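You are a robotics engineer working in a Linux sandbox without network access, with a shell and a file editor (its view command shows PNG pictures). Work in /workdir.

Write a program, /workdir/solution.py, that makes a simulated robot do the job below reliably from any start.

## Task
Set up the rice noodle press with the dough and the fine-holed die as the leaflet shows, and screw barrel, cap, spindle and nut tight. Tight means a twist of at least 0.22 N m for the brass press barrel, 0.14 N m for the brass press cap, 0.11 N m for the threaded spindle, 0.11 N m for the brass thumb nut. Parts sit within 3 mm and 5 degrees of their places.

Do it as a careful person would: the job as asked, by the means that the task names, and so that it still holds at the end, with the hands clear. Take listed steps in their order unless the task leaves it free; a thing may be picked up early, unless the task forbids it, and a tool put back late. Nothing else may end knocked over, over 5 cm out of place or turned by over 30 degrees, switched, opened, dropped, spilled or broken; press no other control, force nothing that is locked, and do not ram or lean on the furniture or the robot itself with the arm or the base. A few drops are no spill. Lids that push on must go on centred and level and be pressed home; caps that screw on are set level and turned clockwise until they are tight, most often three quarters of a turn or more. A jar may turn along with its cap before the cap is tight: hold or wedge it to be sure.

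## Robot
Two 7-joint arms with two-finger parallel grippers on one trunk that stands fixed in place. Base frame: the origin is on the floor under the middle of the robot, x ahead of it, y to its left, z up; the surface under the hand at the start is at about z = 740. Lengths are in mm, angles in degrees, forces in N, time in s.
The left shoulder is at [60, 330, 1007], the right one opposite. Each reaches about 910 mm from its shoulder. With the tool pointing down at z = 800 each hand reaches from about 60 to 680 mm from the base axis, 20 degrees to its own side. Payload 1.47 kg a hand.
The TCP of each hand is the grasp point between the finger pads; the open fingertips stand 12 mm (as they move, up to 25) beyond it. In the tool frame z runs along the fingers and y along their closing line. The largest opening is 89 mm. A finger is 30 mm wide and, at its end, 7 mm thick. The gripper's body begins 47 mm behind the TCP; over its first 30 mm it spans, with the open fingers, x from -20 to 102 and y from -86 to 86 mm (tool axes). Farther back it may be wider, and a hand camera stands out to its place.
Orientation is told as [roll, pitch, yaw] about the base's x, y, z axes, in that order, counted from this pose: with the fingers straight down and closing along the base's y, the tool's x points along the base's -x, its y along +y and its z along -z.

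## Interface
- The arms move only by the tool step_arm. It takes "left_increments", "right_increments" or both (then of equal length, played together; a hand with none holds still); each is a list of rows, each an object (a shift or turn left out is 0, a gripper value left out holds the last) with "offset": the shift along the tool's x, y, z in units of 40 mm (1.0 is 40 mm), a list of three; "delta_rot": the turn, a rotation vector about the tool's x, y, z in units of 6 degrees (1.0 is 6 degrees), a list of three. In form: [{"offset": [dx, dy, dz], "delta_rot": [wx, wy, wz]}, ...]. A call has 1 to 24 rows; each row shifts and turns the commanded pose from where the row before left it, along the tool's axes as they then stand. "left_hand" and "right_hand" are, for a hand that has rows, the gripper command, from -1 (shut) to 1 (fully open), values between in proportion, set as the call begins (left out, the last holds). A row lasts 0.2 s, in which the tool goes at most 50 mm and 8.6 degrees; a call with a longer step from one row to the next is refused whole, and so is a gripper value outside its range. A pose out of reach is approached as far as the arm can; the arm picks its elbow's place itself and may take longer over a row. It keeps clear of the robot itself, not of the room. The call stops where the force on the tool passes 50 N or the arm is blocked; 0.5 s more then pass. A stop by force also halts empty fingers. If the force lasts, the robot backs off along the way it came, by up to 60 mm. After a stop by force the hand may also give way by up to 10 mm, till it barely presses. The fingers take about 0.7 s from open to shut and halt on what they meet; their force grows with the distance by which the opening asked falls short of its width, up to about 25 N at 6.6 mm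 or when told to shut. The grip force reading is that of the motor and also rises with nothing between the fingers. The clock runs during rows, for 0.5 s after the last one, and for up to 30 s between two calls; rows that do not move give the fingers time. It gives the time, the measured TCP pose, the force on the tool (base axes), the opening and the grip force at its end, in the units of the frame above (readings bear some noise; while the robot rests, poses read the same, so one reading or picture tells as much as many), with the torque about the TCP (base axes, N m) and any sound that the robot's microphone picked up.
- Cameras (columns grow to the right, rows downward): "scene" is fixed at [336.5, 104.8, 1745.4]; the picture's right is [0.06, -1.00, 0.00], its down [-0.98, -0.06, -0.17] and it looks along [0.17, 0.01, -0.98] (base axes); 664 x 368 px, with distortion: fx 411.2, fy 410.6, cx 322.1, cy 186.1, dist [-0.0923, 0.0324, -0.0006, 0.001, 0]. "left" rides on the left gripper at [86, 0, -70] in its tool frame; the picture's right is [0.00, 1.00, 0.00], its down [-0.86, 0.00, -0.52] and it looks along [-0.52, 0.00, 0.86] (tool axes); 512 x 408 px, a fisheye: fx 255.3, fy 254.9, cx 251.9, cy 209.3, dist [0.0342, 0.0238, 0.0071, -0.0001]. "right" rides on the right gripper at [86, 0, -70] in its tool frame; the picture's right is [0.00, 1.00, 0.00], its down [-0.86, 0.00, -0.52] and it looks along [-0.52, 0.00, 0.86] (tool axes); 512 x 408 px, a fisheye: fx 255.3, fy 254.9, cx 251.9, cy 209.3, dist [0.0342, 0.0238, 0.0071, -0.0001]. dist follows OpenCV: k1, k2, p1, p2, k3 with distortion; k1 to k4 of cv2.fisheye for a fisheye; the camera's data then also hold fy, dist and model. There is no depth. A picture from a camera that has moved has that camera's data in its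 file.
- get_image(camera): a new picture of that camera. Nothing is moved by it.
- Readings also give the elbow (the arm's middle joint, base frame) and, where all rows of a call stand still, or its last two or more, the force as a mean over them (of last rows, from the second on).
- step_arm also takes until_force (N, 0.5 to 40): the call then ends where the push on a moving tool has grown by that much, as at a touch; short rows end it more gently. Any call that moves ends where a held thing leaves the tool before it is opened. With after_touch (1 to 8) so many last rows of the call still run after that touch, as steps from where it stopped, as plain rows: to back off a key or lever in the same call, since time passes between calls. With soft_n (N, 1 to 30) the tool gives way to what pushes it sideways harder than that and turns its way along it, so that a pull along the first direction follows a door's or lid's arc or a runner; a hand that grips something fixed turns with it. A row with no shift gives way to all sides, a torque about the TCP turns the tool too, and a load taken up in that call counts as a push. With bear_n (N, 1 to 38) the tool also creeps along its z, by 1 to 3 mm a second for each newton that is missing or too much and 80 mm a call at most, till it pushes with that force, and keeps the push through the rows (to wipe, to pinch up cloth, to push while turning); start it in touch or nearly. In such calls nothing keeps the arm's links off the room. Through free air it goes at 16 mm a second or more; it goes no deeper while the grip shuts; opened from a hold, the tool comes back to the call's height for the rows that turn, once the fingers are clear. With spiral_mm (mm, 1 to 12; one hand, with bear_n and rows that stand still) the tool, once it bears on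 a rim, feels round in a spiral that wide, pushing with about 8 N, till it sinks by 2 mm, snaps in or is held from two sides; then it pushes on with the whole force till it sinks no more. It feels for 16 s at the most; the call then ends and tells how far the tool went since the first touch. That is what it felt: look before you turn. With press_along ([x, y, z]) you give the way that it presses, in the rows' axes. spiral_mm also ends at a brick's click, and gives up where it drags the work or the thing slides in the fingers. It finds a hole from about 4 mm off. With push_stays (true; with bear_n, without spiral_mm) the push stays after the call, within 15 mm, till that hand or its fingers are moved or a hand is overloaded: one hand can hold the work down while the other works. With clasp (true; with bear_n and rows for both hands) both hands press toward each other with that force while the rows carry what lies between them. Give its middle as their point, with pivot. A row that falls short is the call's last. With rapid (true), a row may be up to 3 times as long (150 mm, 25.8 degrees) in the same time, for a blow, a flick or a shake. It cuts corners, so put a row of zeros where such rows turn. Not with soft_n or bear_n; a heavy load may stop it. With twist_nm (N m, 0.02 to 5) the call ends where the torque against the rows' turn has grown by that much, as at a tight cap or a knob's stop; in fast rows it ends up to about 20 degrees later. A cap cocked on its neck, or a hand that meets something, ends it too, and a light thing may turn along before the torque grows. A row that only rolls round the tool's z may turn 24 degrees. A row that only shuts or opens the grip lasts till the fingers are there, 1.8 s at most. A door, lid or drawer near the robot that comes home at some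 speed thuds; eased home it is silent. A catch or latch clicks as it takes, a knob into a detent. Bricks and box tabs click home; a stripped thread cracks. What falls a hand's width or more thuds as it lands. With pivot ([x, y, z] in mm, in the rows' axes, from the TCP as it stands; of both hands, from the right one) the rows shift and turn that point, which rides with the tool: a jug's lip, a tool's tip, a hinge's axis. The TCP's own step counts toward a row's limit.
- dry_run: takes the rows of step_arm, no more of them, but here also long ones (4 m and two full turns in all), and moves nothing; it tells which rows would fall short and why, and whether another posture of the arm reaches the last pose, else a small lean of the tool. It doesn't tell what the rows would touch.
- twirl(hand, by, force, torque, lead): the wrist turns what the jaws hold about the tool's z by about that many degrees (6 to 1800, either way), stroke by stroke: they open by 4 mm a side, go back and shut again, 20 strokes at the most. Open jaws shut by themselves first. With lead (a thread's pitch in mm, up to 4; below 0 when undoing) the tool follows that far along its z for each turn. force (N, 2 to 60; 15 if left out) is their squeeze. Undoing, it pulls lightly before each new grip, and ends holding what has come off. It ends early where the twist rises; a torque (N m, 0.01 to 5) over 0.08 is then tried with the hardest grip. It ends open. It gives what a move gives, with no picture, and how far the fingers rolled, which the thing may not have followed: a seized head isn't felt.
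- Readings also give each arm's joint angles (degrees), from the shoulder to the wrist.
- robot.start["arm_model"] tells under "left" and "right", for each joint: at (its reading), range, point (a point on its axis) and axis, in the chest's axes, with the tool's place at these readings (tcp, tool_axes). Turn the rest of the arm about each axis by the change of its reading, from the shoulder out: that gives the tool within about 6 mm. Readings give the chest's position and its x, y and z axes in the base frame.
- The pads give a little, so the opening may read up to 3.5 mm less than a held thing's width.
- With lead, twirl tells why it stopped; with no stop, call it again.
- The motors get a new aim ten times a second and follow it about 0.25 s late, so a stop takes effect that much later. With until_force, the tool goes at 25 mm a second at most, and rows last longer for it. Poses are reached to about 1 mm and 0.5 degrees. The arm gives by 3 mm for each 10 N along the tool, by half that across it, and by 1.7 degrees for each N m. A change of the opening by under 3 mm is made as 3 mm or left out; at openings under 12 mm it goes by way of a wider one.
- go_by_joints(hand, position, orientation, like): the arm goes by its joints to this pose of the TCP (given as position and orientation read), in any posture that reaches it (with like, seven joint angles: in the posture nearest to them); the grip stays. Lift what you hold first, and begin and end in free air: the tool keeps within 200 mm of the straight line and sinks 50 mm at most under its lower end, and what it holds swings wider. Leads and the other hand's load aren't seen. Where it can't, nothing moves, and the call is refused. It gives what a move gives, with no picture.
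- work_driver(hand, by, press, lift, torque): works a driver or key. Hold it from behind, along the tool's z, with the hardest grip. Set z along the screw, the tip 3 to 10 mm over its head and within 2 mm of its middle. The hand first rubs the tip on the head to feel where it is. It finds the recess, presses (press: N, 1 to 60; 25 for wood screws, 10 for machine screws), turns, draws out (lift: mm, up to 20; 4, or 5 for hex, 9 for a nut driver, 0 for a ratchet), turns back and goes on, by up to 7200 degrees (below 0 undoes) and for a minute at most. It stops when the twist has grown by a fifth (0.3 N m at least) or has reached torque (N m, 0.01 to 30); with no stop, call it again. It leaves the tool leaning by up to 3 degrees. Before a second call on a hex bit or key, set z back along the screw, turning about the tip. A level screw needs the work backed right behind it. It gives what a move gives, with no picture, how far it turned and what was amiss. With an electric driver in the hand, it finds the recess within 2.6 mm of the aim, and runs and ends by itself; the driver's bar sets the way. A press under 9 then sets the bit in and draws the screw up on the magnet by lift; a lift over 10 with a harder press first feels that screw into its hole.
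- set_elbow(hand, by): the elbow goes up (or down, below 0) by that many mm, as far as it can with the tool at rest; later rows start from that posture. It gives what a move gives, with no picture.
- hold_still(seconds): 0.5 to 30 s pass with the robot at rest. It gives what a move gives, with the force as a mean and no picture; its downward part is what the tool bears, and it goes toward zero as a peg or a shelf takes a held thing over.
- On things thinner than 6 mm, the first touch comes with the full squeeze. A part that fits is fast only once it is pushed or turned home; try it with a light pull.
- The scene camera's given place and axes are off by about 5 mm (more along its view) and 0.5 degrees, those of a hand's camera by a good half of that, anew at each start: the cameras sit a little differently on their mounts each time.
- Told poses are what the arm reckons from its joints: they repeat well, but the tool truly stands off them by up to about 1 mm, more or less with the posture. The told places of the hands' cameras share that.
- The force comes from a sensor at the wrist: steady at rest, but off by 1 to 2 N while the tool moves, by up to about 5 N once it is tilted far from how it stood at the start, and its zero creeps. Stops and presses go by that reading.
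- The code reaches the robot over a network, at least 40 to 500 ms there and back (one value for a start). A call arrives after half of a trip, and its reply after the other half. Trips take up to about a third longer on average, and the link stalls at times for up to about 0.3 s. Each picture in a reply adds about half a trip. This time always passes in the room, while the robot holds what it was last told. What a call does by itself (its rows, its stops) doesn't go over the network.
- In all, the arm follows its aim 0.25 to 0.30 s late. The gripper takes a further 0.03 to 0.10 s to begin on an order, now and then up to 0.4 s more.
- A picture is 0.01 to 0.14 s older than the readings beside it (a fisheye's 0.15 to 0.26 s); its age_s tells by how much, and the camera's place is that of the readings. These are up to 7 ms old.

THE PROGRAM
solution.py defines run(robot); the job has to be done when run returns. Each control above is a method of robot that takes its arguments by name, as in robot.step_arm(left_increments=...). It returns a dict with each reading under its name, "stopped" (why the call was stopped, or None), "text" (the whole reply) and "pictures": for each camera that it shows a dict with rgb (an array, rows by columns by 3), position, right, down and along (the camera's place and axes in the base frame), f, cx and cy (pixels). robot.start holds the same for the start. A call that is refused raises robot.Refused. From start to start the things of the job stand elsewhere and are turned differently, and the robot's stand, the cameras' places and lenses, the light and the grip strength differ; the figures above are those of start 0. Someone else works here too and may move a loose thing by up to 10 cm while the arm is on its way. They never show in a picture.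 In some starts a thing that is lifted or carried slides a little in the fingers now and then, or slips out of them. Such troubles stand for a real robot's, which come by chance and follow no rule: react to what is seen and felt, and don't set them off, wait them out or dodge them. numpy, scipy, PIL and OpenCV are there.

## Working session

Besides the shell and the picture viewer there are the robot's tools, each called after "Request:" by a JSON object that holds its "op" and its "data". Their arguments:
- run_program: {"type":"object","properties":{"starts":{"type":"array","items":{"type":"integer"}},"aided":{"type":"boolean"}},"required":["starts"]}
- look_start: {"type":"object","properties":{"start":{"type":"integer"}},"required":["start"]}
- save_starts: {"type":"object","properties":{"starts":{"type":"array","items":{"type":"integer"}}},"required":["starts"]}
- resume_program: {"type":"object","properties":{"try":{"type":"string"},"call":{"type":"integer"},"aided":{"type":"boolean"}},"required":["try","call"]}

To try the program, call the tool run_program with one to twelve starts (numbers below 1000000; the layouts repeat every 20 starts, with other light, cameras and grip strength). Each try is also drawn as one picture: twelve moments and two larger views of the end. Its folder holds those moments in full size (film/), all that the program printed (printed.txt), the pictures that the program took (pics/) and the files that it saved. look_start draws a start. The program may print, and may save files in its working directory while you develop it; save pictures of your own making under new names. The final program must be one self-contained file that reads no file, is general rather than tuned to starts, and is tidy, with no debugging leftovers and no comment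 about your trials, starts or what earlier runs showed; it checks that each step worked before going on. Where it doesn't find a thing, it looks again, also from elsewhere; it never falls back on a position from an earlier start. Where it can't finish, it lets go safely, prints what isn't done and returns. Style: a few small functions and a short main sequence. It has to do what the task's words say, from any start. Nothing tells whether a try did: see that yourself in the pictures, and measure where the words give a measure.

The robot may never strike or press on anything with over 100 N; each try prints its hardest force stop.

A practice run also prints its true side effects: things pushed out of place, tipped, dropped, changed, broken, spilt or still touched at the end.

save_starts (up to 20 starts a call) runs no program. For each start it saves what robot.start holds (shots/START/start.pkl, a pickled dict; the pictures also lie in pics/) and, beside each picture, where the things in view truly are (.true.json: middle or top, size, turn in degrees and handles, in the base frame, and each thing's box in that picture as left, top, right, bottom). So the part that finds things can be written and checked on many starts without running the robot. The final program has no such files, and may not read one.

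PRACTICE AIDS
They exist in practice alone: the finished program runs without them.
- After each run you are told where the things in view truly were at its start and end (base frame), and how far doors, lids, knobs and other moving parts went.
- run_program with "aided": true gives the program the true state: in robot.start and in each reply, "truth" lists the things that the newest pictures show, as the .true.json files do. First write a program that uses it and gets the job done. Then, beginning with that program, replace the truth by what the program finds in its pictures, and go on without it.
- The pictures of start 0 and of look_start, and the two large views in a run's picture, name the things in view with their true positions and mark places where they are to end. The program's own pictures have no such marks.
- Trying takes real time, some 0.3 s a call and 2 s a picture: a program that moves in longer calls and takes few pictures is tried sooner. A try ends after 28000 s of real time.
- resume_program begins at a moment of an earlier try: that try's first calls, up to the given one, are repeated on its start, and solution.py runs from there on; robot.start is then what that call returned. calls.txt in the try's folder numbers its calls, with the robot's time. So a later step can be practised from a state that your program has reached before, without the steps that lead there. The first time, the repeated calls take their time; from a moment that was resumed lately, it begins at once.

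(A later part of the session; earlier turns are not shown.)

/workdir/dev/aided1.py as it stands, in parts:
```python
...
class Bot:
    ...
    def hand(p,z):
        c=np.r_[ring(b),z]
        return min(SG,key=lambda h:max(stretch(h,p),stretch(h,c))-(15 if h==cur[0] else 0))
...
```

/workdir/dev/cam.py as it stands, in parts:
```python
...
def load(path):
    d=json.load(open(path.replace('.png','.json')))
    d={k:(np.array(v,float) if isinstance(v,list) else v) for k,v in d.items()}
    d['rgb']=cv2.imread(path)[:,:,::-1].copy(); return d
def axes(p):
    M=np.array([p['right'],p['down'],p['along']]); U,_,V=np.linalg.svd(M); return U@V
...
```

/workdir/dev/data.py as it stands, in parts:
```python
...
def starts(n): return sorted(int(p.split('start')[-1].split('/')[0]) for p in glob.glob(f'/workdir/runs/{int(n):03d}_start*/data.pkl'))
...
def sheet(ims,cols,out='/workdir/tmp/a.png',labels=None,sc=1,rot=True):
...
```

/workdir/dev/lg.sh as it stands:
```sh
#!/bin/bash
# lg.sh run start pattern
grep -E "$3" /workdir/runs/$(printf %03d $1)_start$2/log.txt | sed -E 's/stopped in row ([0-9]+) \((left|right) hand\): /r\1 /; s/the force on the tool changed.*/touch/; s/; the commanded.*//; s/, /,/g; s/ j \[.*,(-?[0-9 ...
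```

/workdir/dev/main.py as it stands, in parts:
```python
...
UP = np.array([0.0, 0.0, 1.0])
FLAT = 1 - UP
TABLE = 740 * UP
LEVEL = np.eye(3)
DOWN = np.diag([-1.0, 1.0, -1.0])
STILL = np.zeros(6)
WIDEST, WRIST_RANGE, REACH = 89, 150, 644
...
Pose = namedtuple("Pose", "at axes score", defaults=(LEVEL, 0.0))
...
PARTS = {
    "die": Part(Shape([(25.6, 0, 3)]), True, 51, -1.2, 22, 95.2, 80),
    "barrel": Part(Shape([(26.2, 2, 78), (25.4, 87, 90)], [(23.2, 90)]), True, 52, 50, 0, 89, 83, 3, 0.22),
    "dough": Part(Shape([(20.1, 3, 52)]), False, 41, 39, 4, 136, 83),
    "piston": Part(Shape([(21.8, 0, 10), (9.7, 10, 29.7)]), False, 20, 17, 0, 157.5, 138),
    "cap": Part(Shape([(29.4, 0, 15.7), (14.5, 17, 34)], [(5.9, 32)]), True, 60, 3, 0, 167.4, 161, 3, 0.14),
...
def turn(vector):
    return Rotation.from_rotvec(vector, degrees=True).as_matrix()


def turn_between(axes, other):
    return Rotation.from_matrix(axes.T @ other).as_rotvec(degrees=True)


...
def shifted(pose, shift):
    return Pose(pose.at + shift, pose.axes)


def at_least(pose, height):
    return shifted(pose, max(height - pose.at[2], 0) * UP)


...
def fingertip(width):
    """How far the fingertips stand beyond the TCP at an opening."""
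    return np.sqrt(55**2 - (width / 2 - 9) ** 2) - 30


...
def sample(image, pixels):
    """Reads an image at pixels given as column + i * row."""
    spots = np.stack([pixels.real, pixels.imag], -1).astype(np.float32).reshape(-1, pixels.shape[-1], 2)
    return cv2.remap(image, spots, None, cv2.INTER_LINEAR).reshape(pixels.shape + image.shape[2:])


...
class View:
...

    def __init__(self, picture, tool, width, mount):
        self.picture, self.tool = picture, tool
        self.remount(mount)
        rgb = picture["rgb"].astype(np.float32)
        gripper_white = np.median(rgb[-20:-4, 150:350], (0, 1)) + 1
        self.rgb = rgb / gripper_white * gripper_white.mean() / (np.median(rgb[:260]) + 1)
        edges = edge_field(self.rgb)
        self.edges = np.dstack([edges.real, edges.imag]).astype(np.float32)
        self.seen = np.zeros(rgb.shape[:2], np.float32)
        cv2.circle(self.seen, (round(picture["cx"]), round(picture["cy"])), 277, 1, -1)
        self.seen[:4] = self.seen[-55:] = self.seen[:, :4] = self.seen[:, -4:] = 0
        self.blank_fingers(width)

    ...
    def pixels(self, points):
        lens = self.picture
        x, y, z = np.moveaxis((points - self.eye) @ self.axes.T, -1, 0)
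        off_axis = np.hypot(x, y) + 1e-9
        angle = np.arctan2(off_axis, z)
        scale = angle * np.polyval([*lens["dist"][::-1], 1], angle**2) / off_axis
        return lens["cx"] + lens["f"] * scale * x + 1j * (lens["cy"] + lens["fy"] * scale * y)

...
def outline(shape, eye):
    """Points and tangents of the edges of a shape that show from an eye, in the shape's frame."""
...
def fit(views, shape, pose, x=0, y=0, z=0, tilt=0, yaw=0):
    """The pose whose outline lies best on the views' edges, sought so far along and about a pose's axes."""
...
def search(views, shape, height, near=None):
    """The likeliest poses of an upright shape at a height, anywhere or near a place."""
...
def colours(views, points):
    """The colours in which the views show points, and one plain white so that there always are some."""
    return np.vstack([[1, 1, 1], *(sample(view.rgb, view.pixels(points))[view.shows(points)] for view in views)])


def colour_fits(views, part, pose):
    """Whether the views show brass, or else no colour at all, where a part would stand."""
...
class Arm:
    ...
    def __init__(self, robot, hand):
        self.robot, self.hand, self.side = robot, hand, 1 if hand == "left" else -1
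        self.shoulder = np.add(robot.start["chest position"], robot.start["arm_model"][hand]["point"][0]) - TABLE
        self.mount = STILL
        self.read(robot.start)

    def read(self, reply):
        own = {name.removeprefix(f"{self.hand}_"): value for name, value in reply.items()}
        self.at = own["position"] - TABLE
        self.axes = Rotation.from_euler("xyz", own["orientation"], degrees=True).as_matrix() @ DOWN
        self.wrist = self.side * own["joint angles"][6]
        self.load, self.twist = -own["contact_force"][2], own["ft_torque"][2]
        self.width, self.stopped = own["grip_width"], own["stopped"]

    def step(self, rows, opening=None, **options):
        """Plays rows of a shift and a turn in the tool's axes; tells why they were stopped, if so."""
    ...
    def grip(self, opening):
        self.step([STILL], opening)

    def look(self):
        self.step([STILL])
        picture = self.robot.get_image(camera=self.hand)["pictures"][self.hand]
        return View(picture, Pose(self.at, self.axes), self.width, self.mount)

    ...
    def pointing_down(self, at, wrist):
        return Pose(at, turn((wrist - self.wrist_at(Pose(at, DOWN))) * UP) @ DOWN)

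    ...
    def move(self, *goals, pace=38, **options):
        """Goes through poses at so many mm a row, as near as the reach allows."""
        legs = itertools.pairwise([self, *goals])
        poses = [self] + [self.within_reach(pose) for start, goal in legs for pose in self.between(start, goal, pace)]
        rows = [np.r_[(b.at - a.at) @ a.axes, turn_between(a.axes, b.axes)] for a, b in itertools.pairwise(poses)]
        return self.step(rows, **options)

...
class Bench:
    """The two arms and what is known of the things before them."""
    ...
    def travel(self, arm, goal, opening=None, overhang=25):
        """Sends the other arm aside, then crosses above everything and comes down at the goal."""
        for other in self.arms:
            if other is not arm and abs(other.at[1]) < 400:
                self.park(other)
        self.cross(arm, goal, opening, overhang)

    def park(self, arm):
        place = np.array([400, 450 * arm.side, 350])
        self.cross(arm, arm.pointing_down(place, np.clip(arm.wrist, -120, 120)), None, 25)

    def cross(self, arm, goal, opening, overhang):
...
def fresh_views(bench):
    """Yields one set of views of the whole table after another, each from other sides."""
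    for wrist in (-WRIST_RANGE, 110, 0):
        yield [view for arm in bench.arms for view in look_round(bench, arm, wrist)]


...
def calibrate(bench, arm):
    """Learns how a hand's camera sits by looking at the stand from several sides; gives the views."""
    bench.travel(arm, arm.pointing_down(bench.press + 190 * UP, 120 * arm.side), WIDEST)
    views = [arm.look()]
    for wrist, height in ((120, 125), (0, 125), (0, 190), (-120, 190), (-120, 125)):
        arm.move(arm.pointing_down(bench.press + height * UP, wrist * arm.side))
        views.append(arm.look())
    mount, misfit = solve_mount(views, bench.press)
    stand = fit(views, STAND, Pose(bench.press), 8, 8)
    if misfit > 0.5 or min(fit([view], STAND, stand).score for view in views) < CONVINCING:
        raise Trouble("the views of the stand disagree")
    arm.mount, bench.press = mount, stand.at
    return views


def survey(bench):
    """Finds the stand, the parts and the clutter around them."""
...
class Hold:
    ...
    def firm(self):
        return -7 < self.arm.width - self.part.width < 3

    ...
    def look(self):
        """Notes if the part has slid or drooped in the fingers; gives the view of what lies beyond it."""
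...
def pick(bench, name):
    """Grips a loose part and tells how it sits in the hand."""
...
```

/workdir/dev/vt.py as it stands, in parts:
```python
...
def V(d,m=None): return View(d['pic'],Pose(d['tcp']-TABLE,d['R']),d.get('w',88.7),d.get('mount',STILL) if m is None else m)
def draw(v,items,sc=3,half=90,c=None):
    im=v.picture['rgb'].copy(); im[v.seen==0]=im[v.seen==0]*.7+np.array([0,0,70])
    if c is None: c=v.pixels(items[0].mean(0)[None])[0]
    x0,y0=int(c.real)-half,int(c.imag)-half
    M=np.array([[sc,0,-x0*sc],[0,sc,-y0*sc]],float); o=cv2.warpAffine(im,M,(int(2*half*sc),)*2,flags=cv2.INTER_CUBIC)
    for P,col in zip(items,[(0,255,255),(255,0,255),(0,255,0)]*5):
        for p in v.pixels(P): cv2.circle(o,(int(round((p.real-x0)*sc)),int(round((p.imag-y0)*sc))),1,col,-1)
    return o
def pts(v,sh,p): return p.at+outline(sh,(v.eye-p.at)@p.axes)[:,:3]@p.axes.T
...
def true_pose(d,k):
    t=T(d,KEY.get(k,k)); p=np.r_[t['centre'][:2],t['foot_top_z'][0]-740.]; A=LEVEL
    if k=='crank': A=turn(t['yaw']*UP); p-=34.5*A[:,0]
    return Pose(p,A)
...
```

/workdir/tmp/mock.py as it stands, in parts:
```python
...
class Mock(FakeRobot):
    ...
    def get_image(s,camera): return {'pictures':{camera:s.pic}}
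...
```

```bash
cd /workdir; for s in 0 9 18; do dev/lg.sh 13 $s 'dough:(pick>grip|pick |line_up>look )' 220; done; dev/lg.sh 13 14 'barrel:(pick>grip|pick |line_up>look )' 220;  dev/lg.sh 13 11 'LOOK.*spindle:pick>hover ' 220 | head -4; cat > tmp/s7.py <<'E'
import sys; sys.path.insert(0,'dev')
from vt import *
D=load(11,13); ims=[]
for d in [d for d in D if d['tag']=='spindle:pick>hover'][:3]:
    v=V(d); P=PARTS['spindle']; print(d['loose']['spindle'][0],true_pose(d,'spindle').at)
    for h in (0,8): print(h,[(p.at,round(p.score,2),colour_fits([v],P,p)) for p in search([v],P.shape,h,true_pose(d,'spindle').at)])
    q=fit([v],P.shape,true_pose(d,'spindle'),3,3); print(q.at,q.score)
    inside = outline(P.shape, 1e5 * UP)[:, :3] * [0.8, 0.8, 1]
    r,g,b=colours([v],q.at+inside).T+.05; print(np.median(1-b/g),np.median(1-g/r))
    ims+= [d['pic']['rgb'],draw(v,[pts(v,P.shape,q)],2.2,90)]
sheet(ims[:4],4)
E
python3 tmp/s7.py
```

```text
170 LOOK 29 dough:pick ring [620.5 88.8] -87.0 known [621. 88.6 0. ] TRUE [480.0,137.0,771.0] bottom 4.0 tilt 0 yaw 93.0 rel [-1.6 -0.5 35.2]
172 255.2 dough:pick>grip l [480.1,136.5,807.1] [-0.3,0.4,135.3] F [-0.3,0.0,1.2] T [0.0,-0.01,-0.01] w 36.4 2.6 j7 -16
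176 LOOK 30 dough:line_up>look ring [620.5 88.8] -87.0 known [621. 88.6 0. ] TRUE [621.0,89.0,961.0] bottom 193.0 tilt 0 yaw 104.0 rel [-0.1 -0.3 39.5]
152 LOOK 29 dough:pick ring [552.4 28.9] 76.0 known [552.6 28.9 0. ] TRUE [468.0,190.0,771.0] bottom 4.0 tilt 0 yaw 94.0 rel [-1.6 0.1 35.9]
154 258.7 dough:pick>grip l [469.6,189.2,807.2] [-0.2,-0.4,149.9] F [0.6,-0.1,1.1] T [0.0,0.03,0.0] w 36.0 2.7 j7 -8
158 LOOK 30 dough:line_up>look ring [552.4 28.9] 76.0 known [552.6 28.9 0. ] TRUE [553.0,29.0,960.0] bottom 192.0 tilt 1 yaw 81.0 rel [-1.4 0.4 41.4]
137 LOOK 27 dough:pick ring [561.5 84.5] -97.0 known [561.2 85.2 0. ] TRUE [459.0,230.0,771.0] bottom 4.0 tilt 0 yaw 90.0 rel [-0.3 -0.2 36.2]
139 199.5 dough:pick>grip l [459.2,229.8,806.8] [-0.4,0.2,164.6] F [-0.2,-0.1,1.4] T [-0.01,0.03,-0.01] w 34.0 4.9 j7 0
140 201.0 dough:pick>grip l [459.2,229.8,806.7] [-0.4,0.2,164.6] F [0.0,-0.2,0.1] T [0.0,0.03,0.0] w 58.8 0.0 j7 0
TROUBLE dough:pick the fingers did not close on the dough
163 LOOK 33 dough:pick ring [561.5 84.5] -97.0 known [560.8 84.7 0. ] TRUE [459.0,230.0,771.0] bottom 4.0 tilt 0 yaw 90.0 rel [-0.2 -1.1 36.1]
167 240.0 dough:pick>grip l [459.7,229.5,806.9] [-0.1,0.1,164.9] F [0.0,-0.1,1.4] T [0.01,0.03,-0.01] w 34.0 5.4 j7 4
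168 241.0 dough:pick>grip l [459.6,229.5,806.9] [-0.1,0.1,164.9] F [0.3,0.0,0.3] T [-0.02,0.06,0.0] w 58.8 0.1 j7 4
TROUBLE dough:pick the fingers did not close on the dough
191 LOOK 39 dough:pick ring [561.5 84.5] -97.0 known [560.7 85. 0. ] TRUE [459.0,230.0,771.0] bottom 4.0 tilt 0 yaw 89.0 rel [ 0.1 0.4 36. ]
193 279.0 dough:pick>grip l [459.5,229.5,807.3] [0.1,-0.1,179.8] F [-0.1,0.2,1.8] T [-0.01,0.01,0.01] w 36.0 2.7 j7 -22
197 LOOK 40 dough:line_up>look ring [561.5 84.5] -97.0 known [560.7 85. 0. ] TRUE [562.0,86.0,965.0] bottom 198.0 tilt 0 yaw 78.0 rel [-0.3 0.2 35.9]
94 LOOK 23 barrel:pick ring [623.5 29.2] -92.0 known [623.1 28.8 0. ] TRUE [476.0,81.0,785.0] bottom 0.0 tilt 0 yaw 5.0 rel [-0. -0.3 27.6]
99 130.7 barrel:pick>grip l [476.3,81.1,812.5] [0.0,0.1,150.0] F [-0.3,1.6,0.0] T [-0.07,0.04,0.0] w 52.0 24.9 j7 12
104 LOOK 24 barrel:line_up>look ring [623.5 29.2] -92.0 known [623.1 28.8 0. ] TRUE [622.0,30.0,901.0] bottom 116.0 tilt 0 yaw 128.0 rel [ 0.2 -0.4 30.6]
326 LOOK 54 spindle:pick>hover ring [499.5 83.8] -88.0 known [500.3 83.4 0. ] TRUE [369.0,-19.0,796.0] bottom 8.0 tilt 0 yaw 93.0 rel [ 0.7 -0.6 89.3]
345 LOOK 59 spindle:pick>hover ring [499.5 83.8] -88.0 known [500.3 83.4 0. ] TRUE [369.0,-19.0,796.0] bottom 8.0 tilt 0 yaw 93.0 rel [ 0.4 0.7 89. ]
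364 LOOK 64 spindle:pick>hover ring [499.5 83.8] -88.0 known [500.3 83.4 0. ] TRUE [369.0,-19.0,796.0] bottom 8.0 tilt 0 yaw 93.0 rel [-1.7 -0.2 89.7]
383 LOOK 69 spindle:pick>hover ring [499.5 83.8] -88.0 known [500.3 83.4 0. ] TRUE [369.0,-19.0,796.0] bottom 8.0 tilt 0 yaw 93.0 rel [-0.9 -0.1 89.3]
[368.6  -18.98   8.  ] [369. -19.   8.]
0 [(array([363.78, -22.25,   0.  ]), np.float64(0.34), np.False_)]
8 [(array([369.2, -19.7,   8. ]), np.float64(0.42), np.False_)]
[369.23 -19.75   8.  ] 0.4184484811356166
-0.10886735916466583 -0.29188134669394095
[368.62 -19.07   8.  ] [369. -19.   8.]
0 [(array([370.3 , -24.78,   0.  ]), np.float64(0.45), np.False_)]
8 [(array([368.72, -19.25,   8.  ]), np.float64(0.46), np.False_)]
[368.7  -19.23   8.  ] 0.4603698157290761
-0.20689438313525899 -0.2579343903920226
[368.75 -18.73   8.  ] [369. -19.   8.]
0 [(array([370.02, -24.57,   0.  ]), np.float64(0.41), np.False_)]
8 [(array([368.8 , -19.15,   8.  ]), np.float64(0.43), np.False_)]
[368.77 -19.15   8.  ] 0.4255347151502646
-0.2087153613462247 -0.23746673964642762
```

View /workdir/tmp/a.png

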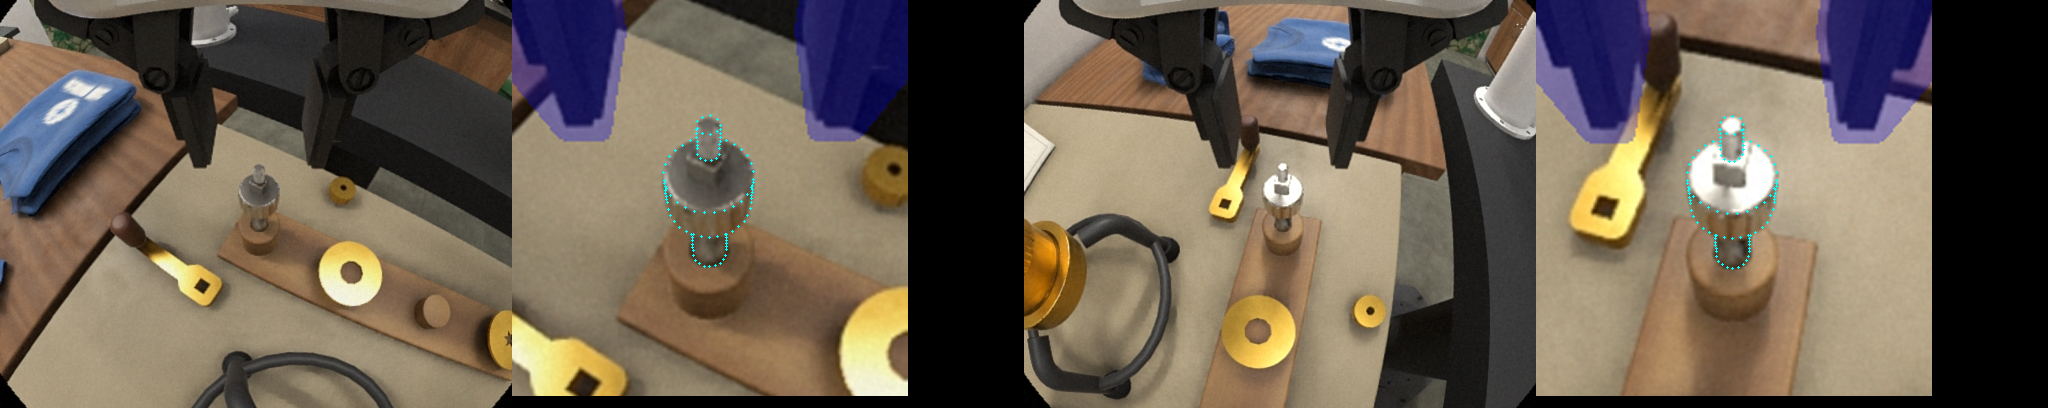

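```bash
cd /workdir; cat > tmp/s8.py <<'E'
import sys; sys.path.insert(0,'dev')
from vt import *
def ch(c): return np.log(c[...,[0,2]]/c[...,[1]])
for s in starts(13):
    D=load(s,13)
    for h in('left','right'):
        A=[];B=[];C=[];L=[]
        for d in [d for d in D if d['hand']==h][:30]:
            v=V(d); rgb=d['pic']['rgb'].astype(np.float32)
            A.append(ch(rgb[-6:,220:290].mean((0,1))))
            w=d['w'];e=fingertip(w)
            P=np.array([(15,sd*(w/2+y),e-z) for sd in(-1,1) for y in np.linspace(2,7,6) for z in np.linspace(8,35,20)])
            f=sample(rgb,v.pixels(v.tool.at+P@v.tool.axes.T)); f=f[f.sum(1)<=np.percentile(f.sum(1),70)].mean(0); B.append(ch(f)); L.append(f[1])
            if 'calib' in d['tag']: C.append(np.median(ch(rgb[:260]+.5),(0,1)))
        print(s,h[0],'body',np.median(A,0),np.std(A,0),'fing-body',np.median(B,0)-np.median(A,0),np.std(B,0),round(np.median(L)),'mat-body',np.median(C,0)-np.median(A,0),np.std(C,0))
E
python3 tmp/s8.py
```

```text
0 l body [ 0.04 -0.06] [0.01 0.02] fing-body [ 0.06 -0.08] [0.02 0.05] 17 mat-body [ 0.07 -0.15] [0.   0.01]
0 r body [ 0.06 -0.06] [0.01 0.02] fing-body [ 0.06 -0.09] [0.02 0.04] 24 mat-body [ 0.06 -0.16] [0. 0.]
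4 l body [ 0.05 -0.08] [0.01 0.01] fing-body [ 0.04 -0.07] [0.02 0.04] 27 mat-body [ 0.07 -0.16] [0. 0.]
4 r body [ 0.07 -0.1 ] [0.01 0.02] fing-body [ 0.07 -0.1 ] [0.02 0.05] 24 mat-body [ 0.07 -0.17] [0.   0.01]
6 l body [ 0.04 -0.06] [0.01 0.02] fing-body [ 0.04 -0.07] [0.01 0.02] 24 mat-body [ 0.06 -0.16] [0. 0.]
6 r body [ 0.02 -0.05] [0.01 0.02] fing-body [ 0.03 -0.03] [0.01 0.03] 27 mat-body [ 0.06 -0.17] [0. 0.]
9 l body [ 0.05 -0.11] [0.01 0.02] fing-body [ 0.04 -0.09] [0.02 0.04] 25 mat-body [ 0.07 -0.16] [0. 0.]
9 r body [ 0.04 -0.09] [0.01 0.02] fing-body [ 0.04 -0.09] [0.03 0.08] 23 mat-body [ 0.06 -0.16] [0. 0.]
10 l body [ 0.03 -0.04] [0.01 0.01] fing-body [ 0.05 -0.05] [0.02 0.02] 25 mat-body [ 0.08 -0.17] [0.   0.01]
10 r body [0.01 0.01] [0.01 0.03] fing-body [ 0.04 -0.01] [0.02 0.05] 18 mat-body [ 0.07 -0.16] [0.   0.01]
11 l body [ 0.04 -0.05] [0.01 0.02] fing-body [ 0.05 -0.05] [0.01 0.02] 28 mat-body [ 0.06 -0.16] [0. 0.]
11 r body [ 0.08 -0.12] [0.03 0.04] fing-body [-0.    0.01] [0.01 0.04] 29 mat-body [ 0.02 -0.1 ] [0.   0.01]
12 l body [ 0.06 -0.08] [0.01 0.02] fing-body [ 0.05 -0.07] [0.02 0.03] 31 mat-body [ 0.06 -0.16] [0. 0.]
12 r body [ 0.05 -0.09] [0.01 0.02] fing-body [ 0.05 -0.08] [0.02 0.04] 30 mat-body [ 0.06 -0.15] [0. 0.]
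14 l body [ 0.06 -0.07] [0.01 0.01] fing-body [ 0.05 -0.06] [0.04 0.07] 27 mat-body [ 0.07 -0.16] [0. 0.]
14 r body [ 0.07 -0.07] [0.01 0.02] fing-body [ 0.07 -0.08] [0.01 0.04] 23 mat-body [ 0.07 -0.17] [0. 0.]
16 l body [-0.01 -0.03] [0.01 0.02] fing-body [ 0.03 -0.06] [0.03 0.04] 26 mat-body [ 0.07 -0.15] [0. 0.]
16 r body [ 0.01 -0.03] [0.01 0.02] fing-body [ 0.   -0.02] [0.02 0.04] 24 mat-body [ 0.04 -0.13] [0.   0.01]
17 l body [ 0.05 -0.1 ] [0.01 0.03] fing-body [ 0.05 -0.1 ] [0.04 0.04] 23 mat-body [ 0.07 -0.15] [0.   0.01]
17 r body [ 0.08 -0.09] [0.01 0.03] fing-body [ 0.06 -0.07] [0.02 0.05] 23 mat-body [ 0.07 -0.16] [0. 0.]
18 l body [ 0.02 -0.07] [0.01 0.02] fing-body [ 0.04 -0.07] [0.01 0.03] 23 mat-body [ 0.07 -0.15] [0.   0.01]
18 r body [ 0.04 -0.06] [0.01 0.03] fing-body [ 0.05 -0.07] [0.02 0.05] 23 mat-body [ 0.06 -0.17] [0. 0.]
19 l body [ 0.02 -0.03] [0.01 0.01] fing-body [ 0.03 -0.05] [0.01 0.02] 32 mat-body [ 0.06 -0.15] [0.   0.01]
19 r body [ 0.09 -0.12] [0.02 0.03] fing-body [-0.01 -0.  ] [0.03 0.06] 28 mat-body [ 0.01 -0.09] [0. 0.]
```

```bash
cd /workdir; for s in 0 4 9 11 12 14 16 17 18 19; do echo -n "$s: "; dev/lg.sh 13 $s 'dough:(pick>grip|pick>look|line_up>look>|line_up>travel|set_in)' 220 | sed -E 's/.*F \[.*,(.*)\] T.* w ([0-9.]+) ([0-9.]+) .*/\2,\3(\1)/' | tr '\n' ' '; echo; done; grep -h "gripped dough\|above dough" runs/011_start*/printed.txt | cut -c1-140 | head -8; grep -n "'dough'" runs/011_start1/solution.py
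```

```text
0: 58.8,0.0(0.1) 36.4,2.6(1.2) 36.0,2.8(-0.4) 36.0,2.5(-0.7) 36.0,1.6(-0.6) 36.0,1.5(-0.5) 
4: 58.8,0.2(0.2) 36.3,2.7(0.7) 35.9,2.5(-1.0) 35.9,2.9(-0.8) 35.9,2.2(-0.7) 35.9,2.5(-0.6) 
9: 58.8,0.1(0.3) 36.0,2.7(1.1) 36.0,2.1(-0.9) 36.0,2.5(-0.4) 36.0,2.1(-0.7) 36.0,2.3(-0.7) 
11: 58.9,0.1(0.1) 36.0,3.4(0.7) 36.0,2.9(-1.2) 36.0,2.1(-1.0) 36.0,2.6(-0.6) 36.0,2.3(-0.7) 
12: 58.9,0.0(0.2) 34.4,10.8(0.1) 34.4,0.0(-0.3) TROUBLE dough:line_up>travel r2 the held thing left the tool 58.9,0.0(0.0) 35.3,3.0(0.4) 35.3,2.9(-0.7) 35.3,3.1(-0.6) 35.3,2.7(-0.5) 35.3,3.2(-0.7) 
14: 58.8,0.1(-0.1) 36.4,2.4(1.3) 36.0,2.7(-1.1) 36.0,2.3(-0.4) 36.0,2.4(-0.9) 36.0,2.8(-0.7) 
16: 58.8,0.1(0.4) 36.0,3.6(2.8) 35.5,2.9(-1.1) 35.5,2.9(-0.8) 35.5,2.5(-0.8) 35.5,2.3(-0.6) 
17: 58.9,0.1(0.2) 36.0,2.2(-0.2) 36.0,2.5(-1.3) 36.0,2.8(-0.8) 36.0,2.2(-0.9) 36.0,2.3(-0.9) 
18: 58.8,0.1(0.1) 34.0,4.9(1.4) 58.8,0.0(0.1) 58.8,0.0(0.3) 34.0,5.4(1.4) 58.8,0.1(0.3) 58.8,0.1(0.3) 36.0,2.7(1.8) 36.0,2.7(-0.7) 36.0,2.1(-1.0) 36.0,2.3(-0.5) 36.0,2.9(-0.3) 
19: 58.7,0.1(0.3) 35.6,2.7(0.2) 35.6,2.3(-1.3) 35.6,2.4(-0.5) 35.6,2.6(-0.8) 35.6,2.8(-0.8) 
gripped dough rel [-0.19 -0.19 35.9 ] tilt 0 [474.0, 167.0, 771.0] [744.0, 799.0] w 35.7 gf 2.9 t 134.5
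above dough rel [-0.76  0.07 35.2 ] tilt 0 [526.0, 16.0, 955.0] [927.0, 982.0] w 35.7 gf 2.6 t 142.6
gripped dough rel [-0.   -0.45 36.  ] tilt 0 [433.0, 82.0, 771.0] [744.0, 799.0] w 36.0 gf 2.7 t 139.5
above dough rel [ 0.11  0.14 35.7 ] tilt 0 [540.0, -82.0, 954.0] [926.0, 982.0] w 36.0 gf 3.3 t 145.9
gripped dough rel [ 0.3   0.02 36.4 ] tilt 0 [492.0, 138.0, 771.0] [744.0, 799.0] w 35.5 gf 3.2 t 154.3
above dough rel [ 0.98 -0.   36.4 ] tilt 0 [601.0, -23.0, 953.0] [926.0, 981.0] w 35.5 gf 2.3 t 160.6
gripped dough rel [-0.53  0.12 36.2 ] tilt 0 [476.0, 143.0, 771.0] [744.0, 799.0] w 36.0 gf 3.1 t 175.8
above dough rel [-1.38  0.58 36.2 ] tilt 0 [603.0, -13.0, 954.0] [927.0, 982.0] w 36.0 gf 2.4 t 185.2
200:    h=fetch('dough',41,783,990,cmd=35); bring(h,'dough',990,981); down(b,h,981-915-tip(36),2,5); b.show(h); b.grip(h,46); after(h,960,'dough')
```

```bash
cd /workdir; for s in 0 4 9 12 14 16 18 19; do echo "== $s"; for k in barrel cap spindle nut; do echo -n "$k: "; grep -E " $k:screw>(roll|twist_up)" runs/013_start$s/log.txt | awk '{ if ($0 ~ /twist_up/) {match($0,/T \[[^]]*\]/); t=substr($0,RSTART,RLENGTH); n=split(t,a,", "); printf "%s ", substr(a[3],1,length(a[3])-1)} else if ($0 ~ /stopped/) printf "S "; else printf "."}'; echo -n " | set_in "; grep -cE " $k:set_in" runs/013_start$s/log.txt; done; echo -n "crank: "; grep -E " crank:(set_in|slip)" runs/013_start$s/log.txt | sed -E 's/^[^[]*\[[^,]*,[^,]*, ([0-9.]+)\].*T \[[^,]*,[^,]*, ([-0-9.]+)\].*/\1(\2)/' | tr '\n' ' '; echo -n "checks "; grep -c "LOOK.*check_seated" runs/013_start$s/log.txt; done
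```

```text
== 0
barrel: ........S 0.14 0.37  | set_in 1
cap: ........S 0.11 0.15 0.18 0.21 0.23  | set_in 1
spindle: ........S 0.09 0.12 0.15 0.15 0.18  | set_in 1
nut: ................S 0.04 0.06 0.09 0.11 0.13 0.15 0.19  | set_in 1
crank: 1019.7(0.0) 1019.7(0.0) 1020.2(0.0) 1020.4(-0.01) 1020.4(-0.01) 1020.1(-0.03) 1019.4(-0.01) 1014.9(0.01) 1011.1(0.0) checks 8
== 4
barrel: ........S 0.27 0.41  | set_in 1
cap: ........S 0.14 0.15 0.19 0.2 0.23 0.25 0.26  | set_in 1
spindle: ........S 0.11 0.14 0.16 0.18 0.22  | set_in 1
nut: ................S 0.06 0.06 0.04 0.07 0.1 0.12 0.12 0.16 0.16 0.16 0.19  | set_in 1
crank: 1019.5(0.02) 1019.5(0.02) 1019.9(0.03) 1020.5(0.02) 1020.8(0.02) 1021.3(0.02) 1021.3(0.02) 1020.5(0.01) 1020.2(0.04) 1020.6(0.03) 1021.6(0.01) 1022.7(0.01) 1011.5(0.02) 1011.5(0.02) 1011.4(0.06) 1011.4(0.06) checks 8
== 9
barrel: ........S 0.15 0.15 0.25 0.33 0.48  | set_in 8
cap: ........S 0.14 0.17 0.2 0.2 0.21 0.24  | set_in 1
spindle: ........S 0.11 0.14 0.14 0.18  | set_in 1
nut: ................S 0.06 0.09 0.04 0.07 0.12 0.11 0.13 0.14 0.17 0.14 0.19  | set_in 1
crank: 1021.1(0.0) 1020.7(0.01) 1020.1(0.0) 1019.6(0.0) 1013.8(0.02) 1011.4(0.01) checks 8
== 12
barrel: ........S 0.09 0.12 0.21 0.29 0.39  | set_in 1
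cap: ........S 0.13 0.16 0.15 0.21 0.25  | set_in 1
spindle: ........S 0.08 0.12 0.13 0.16 0.17  | set_in 1
nut: ................S 0.01 0.04 0.06 0.07 0.08 0.1 0.11 0.15 0.14 0.16 0.16 0.18  | set_in 1
crank: 1019.4(-0.01) 1019.4(-0.01) 1014.7(0.01) 1010.9(0.0) checks 8
== 14
barrel: ........S 0.17 0.3 0.22 0.31 0.49  | set_in 1
cap: ........S 0.14 0.12 0.18 0.18 0.23  | set_in 1
spindle: ........S 0.08 0.13 0.12 0.17 0.16 0.18 0.19  | set_in 1
nut: ................S 0.06 0.1 0.12 0.16 0.1 0.09 0.08 0.14 0.16 0.2  | set_in 1
crank: 1018.9(0.02) 1019.0(0.02) 1019.3(0.02) 1019.6(0.01) 1019.6(0.0) 1019.2(-0.01) 1018.7(0.0) 1012.1(0.03) 1010.4(0.04) checks 8
== 16
barrel: ........S 0.11 0.09 0.16 0.22 0.33 0.41  | set_in 1
cap: ........S 0.15 0.17 0.21 0.22 0.24  | set_in 1
spindle: .........S 0.09 0.1 0.13 0.16 0.16 0.18  | set_in 1
nut: ................S 0.11 0.11 0.13 0.17  | set_in 1
crank: 1020.6(0.01) 1020.6(0.01) 1019.3(0.0) 1013.9(-0.01) 1010.9(-0.01) checks 8
== 18
barrel: ........S 0.5  | set_in 1
cap: ........S 0.11 0.13 0.16 0.17 0.21  | set_in 1
spindle: ........S 0.06 0.09 0.11 0.12 0.16  | set_in 1
nut: ................S 0.09 0.14 0.15 0.17 0.18  | set_in 1
crank: 1018.1(-0.01) 1019.1(-0.01) 1014.4(0.01) 1010.3(0.01) checks 8
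== 19
barrel: ........S 0.25 0.36  | set_in 1
cap: ........S 0.13 0.16 0.2 0.23 0.26  | set_in 1
spindle: ........S 0.11 0.11 0.14 0.16 0.19  | set_in 1
nut: ................S 0.06 0.08 0.1 0.14 0.16 0.16 0.15 0.18  | set_in 1
crank: 1020.4(0.01) 1020.4(0.01) 1020.4(0.01) 1015.5(-0.02) 1010.6(-0.04) checks 8
```

```bash
cd /workdir; dev/lg.sh 13 9 'barrel:(line_up>look |line_up>settle|set_in)' 200 | tail -14; python3 - <<'E'
src=open('/workdir/dev/main.py').read()
def rep(a,b,n=1):
    global src
    assert src.count(a)==n,(a,src.count(a)); src=src.replace(a,b)
rep('''    def __init__(self, picture, tool, width, mount):''','''    def __init__(self, picture, tool, width, mount, white):''')
rep('''        gripper_white = np.median(rgb[-20:-4, 150:350], (0, 1)) + 1
        self.rgb = rgb / gripper_white * gripper_white.mean() / (np.median(rgb[:260]) + 1)
''','''        self.rgb = np.float32(rgb / white * white.mean() / (np.median(rgb[:260]) + 1))
''')
rep('''        self.mount = STILL
''','''        self.mount, self.white = STILL, np.ones(3)
''')
rep('self.width, self.mount)','self.width, self.mount, self.white)')
rep('''    views = [arm.look()]
    for wrist, height in''','''    views = [arm.look()]
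    arm.white = np.median(views[0].picture["rgb"][:260], (0, 1)) / TABLE_TINT
    for wrist, height in''')
rep('''LEVEL = np''','''TABLE_TINT = np.array([1.07, 1, 0.85])
LEVEL = np''')
rep('-7 < self.arm.width','-10 < self.arm.width')
open('/workdir/dev/main.py','w').write(src)
E
cat > dev/drop.py <<'E'


def run(robot):
    bench = Bench(robot); rng = np.random.default_rng(int(robot.start['pictures']['left']['rgb'].sum()))
    survey(bench)
    def true(name): return [v for n, v in robot.truth.items() if {'die': 'fine'}.get(name, name) in n][0]
    for name in ['dough', 'die', 'cap', 'piston', 'nut', 'crank', 'spindle', 'barrel']:
        try:
            hold = pick(bench, name); arm = hold.arm
            if name == 'dough':
                for w in (32, 29)[:rng.integers(1, 3)]:
                    arm.grip(w); arm.step([STILL] * 2)
            h, f = rng.uniform(50, 170 if name in ('die', 'barrel') else 240), rng.uniform(0, .7) * (rng.random() < .45)
            top = shifted(arm, h * UP); arm.move(top); way = (bench.press - arm.at) * FLAT
            lean = rng.normal(size=3) * FLAT * (5 if name != 'crank' else 12)
            if f: top = at_least(top, 170 + hold.offset[2]); arm.move(top)
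            arm.move(Pose(top.at + f * way, turn(lean) @ top.axes))
            arm.move(shifted(arm, 37 * (way / norm(way) if f else UP)), opening=hold.part.width + 3)
            arm.step([STILL] * 5); arm.look(); t = true(name)
            print(name, round(h), round(f, 1), round(norm(lean)), '->', t['centre'], t['tilt'], t['foot_top_z'][0] - 740, end='; ')
            del bench.places[name]
        except Trouble:
            pass
    for views in itertools.islice(fresh_views(bench), 2): pass
    def close_up(name):
        p = np.array(true(name)['centre']) - TABLE; arm = bench.arms[int(p[1] < 0)]
        if p[2] < -20 or name in ('cap', 'piston', 'nut', 'dough', 'barrel') and true(name)['tilt'] < 3 and true(name)['foot_top_z'][0] < 745: return
        for wrist in (-50, 50):
            bench.travel(arm, arm.pointing_down(p * FLAT + 150 * UP, wrist), WIDEST); arm.look(); robot.D[-1]['tag'] = name + ':close'
    for name in PARTS:
        with suppress(Trouble): close_up(name)
    giver, taker = bench.arms[::rng.choice([-1, 1])]
    up, along = np.array([0, taker.side, 1]) / 2**.5, np.array([0, taker.side, -1]) / 2**.5
    meet = np.array([380, 0, rng.choice([200, 315])])
    def report(tag, arm, goal):
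        arm.step([STILL]); print(tag, arm.hand[0], meet[2], round(norm(arm.at - goal.at)), round(norm(turn_between(arm.axes, goal.axes))), round(arm.wrist), end='; ')
    for sign in rng.permutation([-1, 1]):
        goal = Pose(meet - 10 * along, np.c_[sign * up, np.cross(along, sign * up), along])
        bench.park(giver); bench.travel(giver, goal, 40); report(f'G{sign}', giver, goal)
    for yaw in (0, 90, -90):
        goal = Pose(meet + 100 * up, np.c_[along, np.cross(-up, along), -up] @ turn(yaw * UP))
        bench.park(taker); bench.cross(taker, shifted(goal, 100 * up), 50, 25); taker.move(goal); report(f'T{yaw}', taker, goal); robot.get_image(camera='scene')
        taker.move(shifted(goal, 100 * up))
E
cat dev/main.py dev/drop.py dev/wrap.py > solution.py
```

```text
100 LOOK 24 barrel:line_up>look ring [552.4 28.9] 76.0 known [551.1 28.5 0. ] TRUE [551.0,28.0,903.0] bottom 118.0 tilt 0 yaw -35.0 rel [ 0.4 -0.4 27. ]
102 165.1 barrel:line_up>settle>move l [552.9,28.1,910.2] [0.2,0.3,-83.9] F [0.4,-0.3,-3.2] T [0.04,0.05,0.0] w 52.0 27.8 j7 136
103 167.0 barrel:set_in>lower>move l [553.0,28.0,903.3] [0.2,0.3,-83.9] F [-0.1,0.4,-3.0] T [-0.06,0.0,0.0] w 52.0 27.8 j7 136 !! r5 touch
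104 168.1 barrel:set_in>look>look l [553.1,27.8,903.7] [0.2,0.3,-83.9] F [0.2,0.1,-3.0] T [-0.02,0.04,0.0] w 52.0 27.5 j7 136
105 LOOK 25 barrel:set_in>look ring [552.4 28.9] 76.0 known [552.5 28.8 0. ] TRUE [553.0,28.0,877.0] bottom 91.0 tilt 0 yaw -30.0 rel [ 0.1 -0.2 26.7]
106 170.0 barrel:set_in>lower>move l [553.0,28.0,903.3] [0.2,0.3,-83.9] F [-0.4,-0.2,-2.8] T [0.03,-0.01,0.0] w 52.0 27.9 j7 136 !! r3 touch
107 171.0 barrel:set_in>look>look l [553.1,27.8,903.7] [0.2,0.3,-83.9] F [0.0,-0.2,-3.0] T [0.02,0.0,0.0] w 52.0 27.9 j7 136
108 LOOK 26 barrel:set_in>look ring [552.4 28.9] 76.0 known [552.5 28.8 0. ] TRUE [553.0,28.0,877.0] bottom 91.0 tilt 0 yaw -30.0 rel [ 0.1 -0.2 26.7]
109 178.6 barrel:set_in l [552.5,28.2,901.3] [-0.2,0.6,-84.0] F [-2.3,1.1,-1.4] T [0.01,-0.19,-0.01] w 52.0 28.1 j7 136 !! the left tool went since the first touch: [-0.5,0.3,-2.4] !! r3 it sank and b
110 180.0 barrel:set_in>lower>move l [552.4,28.2,901.3] [-0.2,0.6,-84.0] F [-2.4,0.4,-0.8] T [0.03,-0.04,-0.01] w 52.0 27.9 j7 136 !! r2 touch
```

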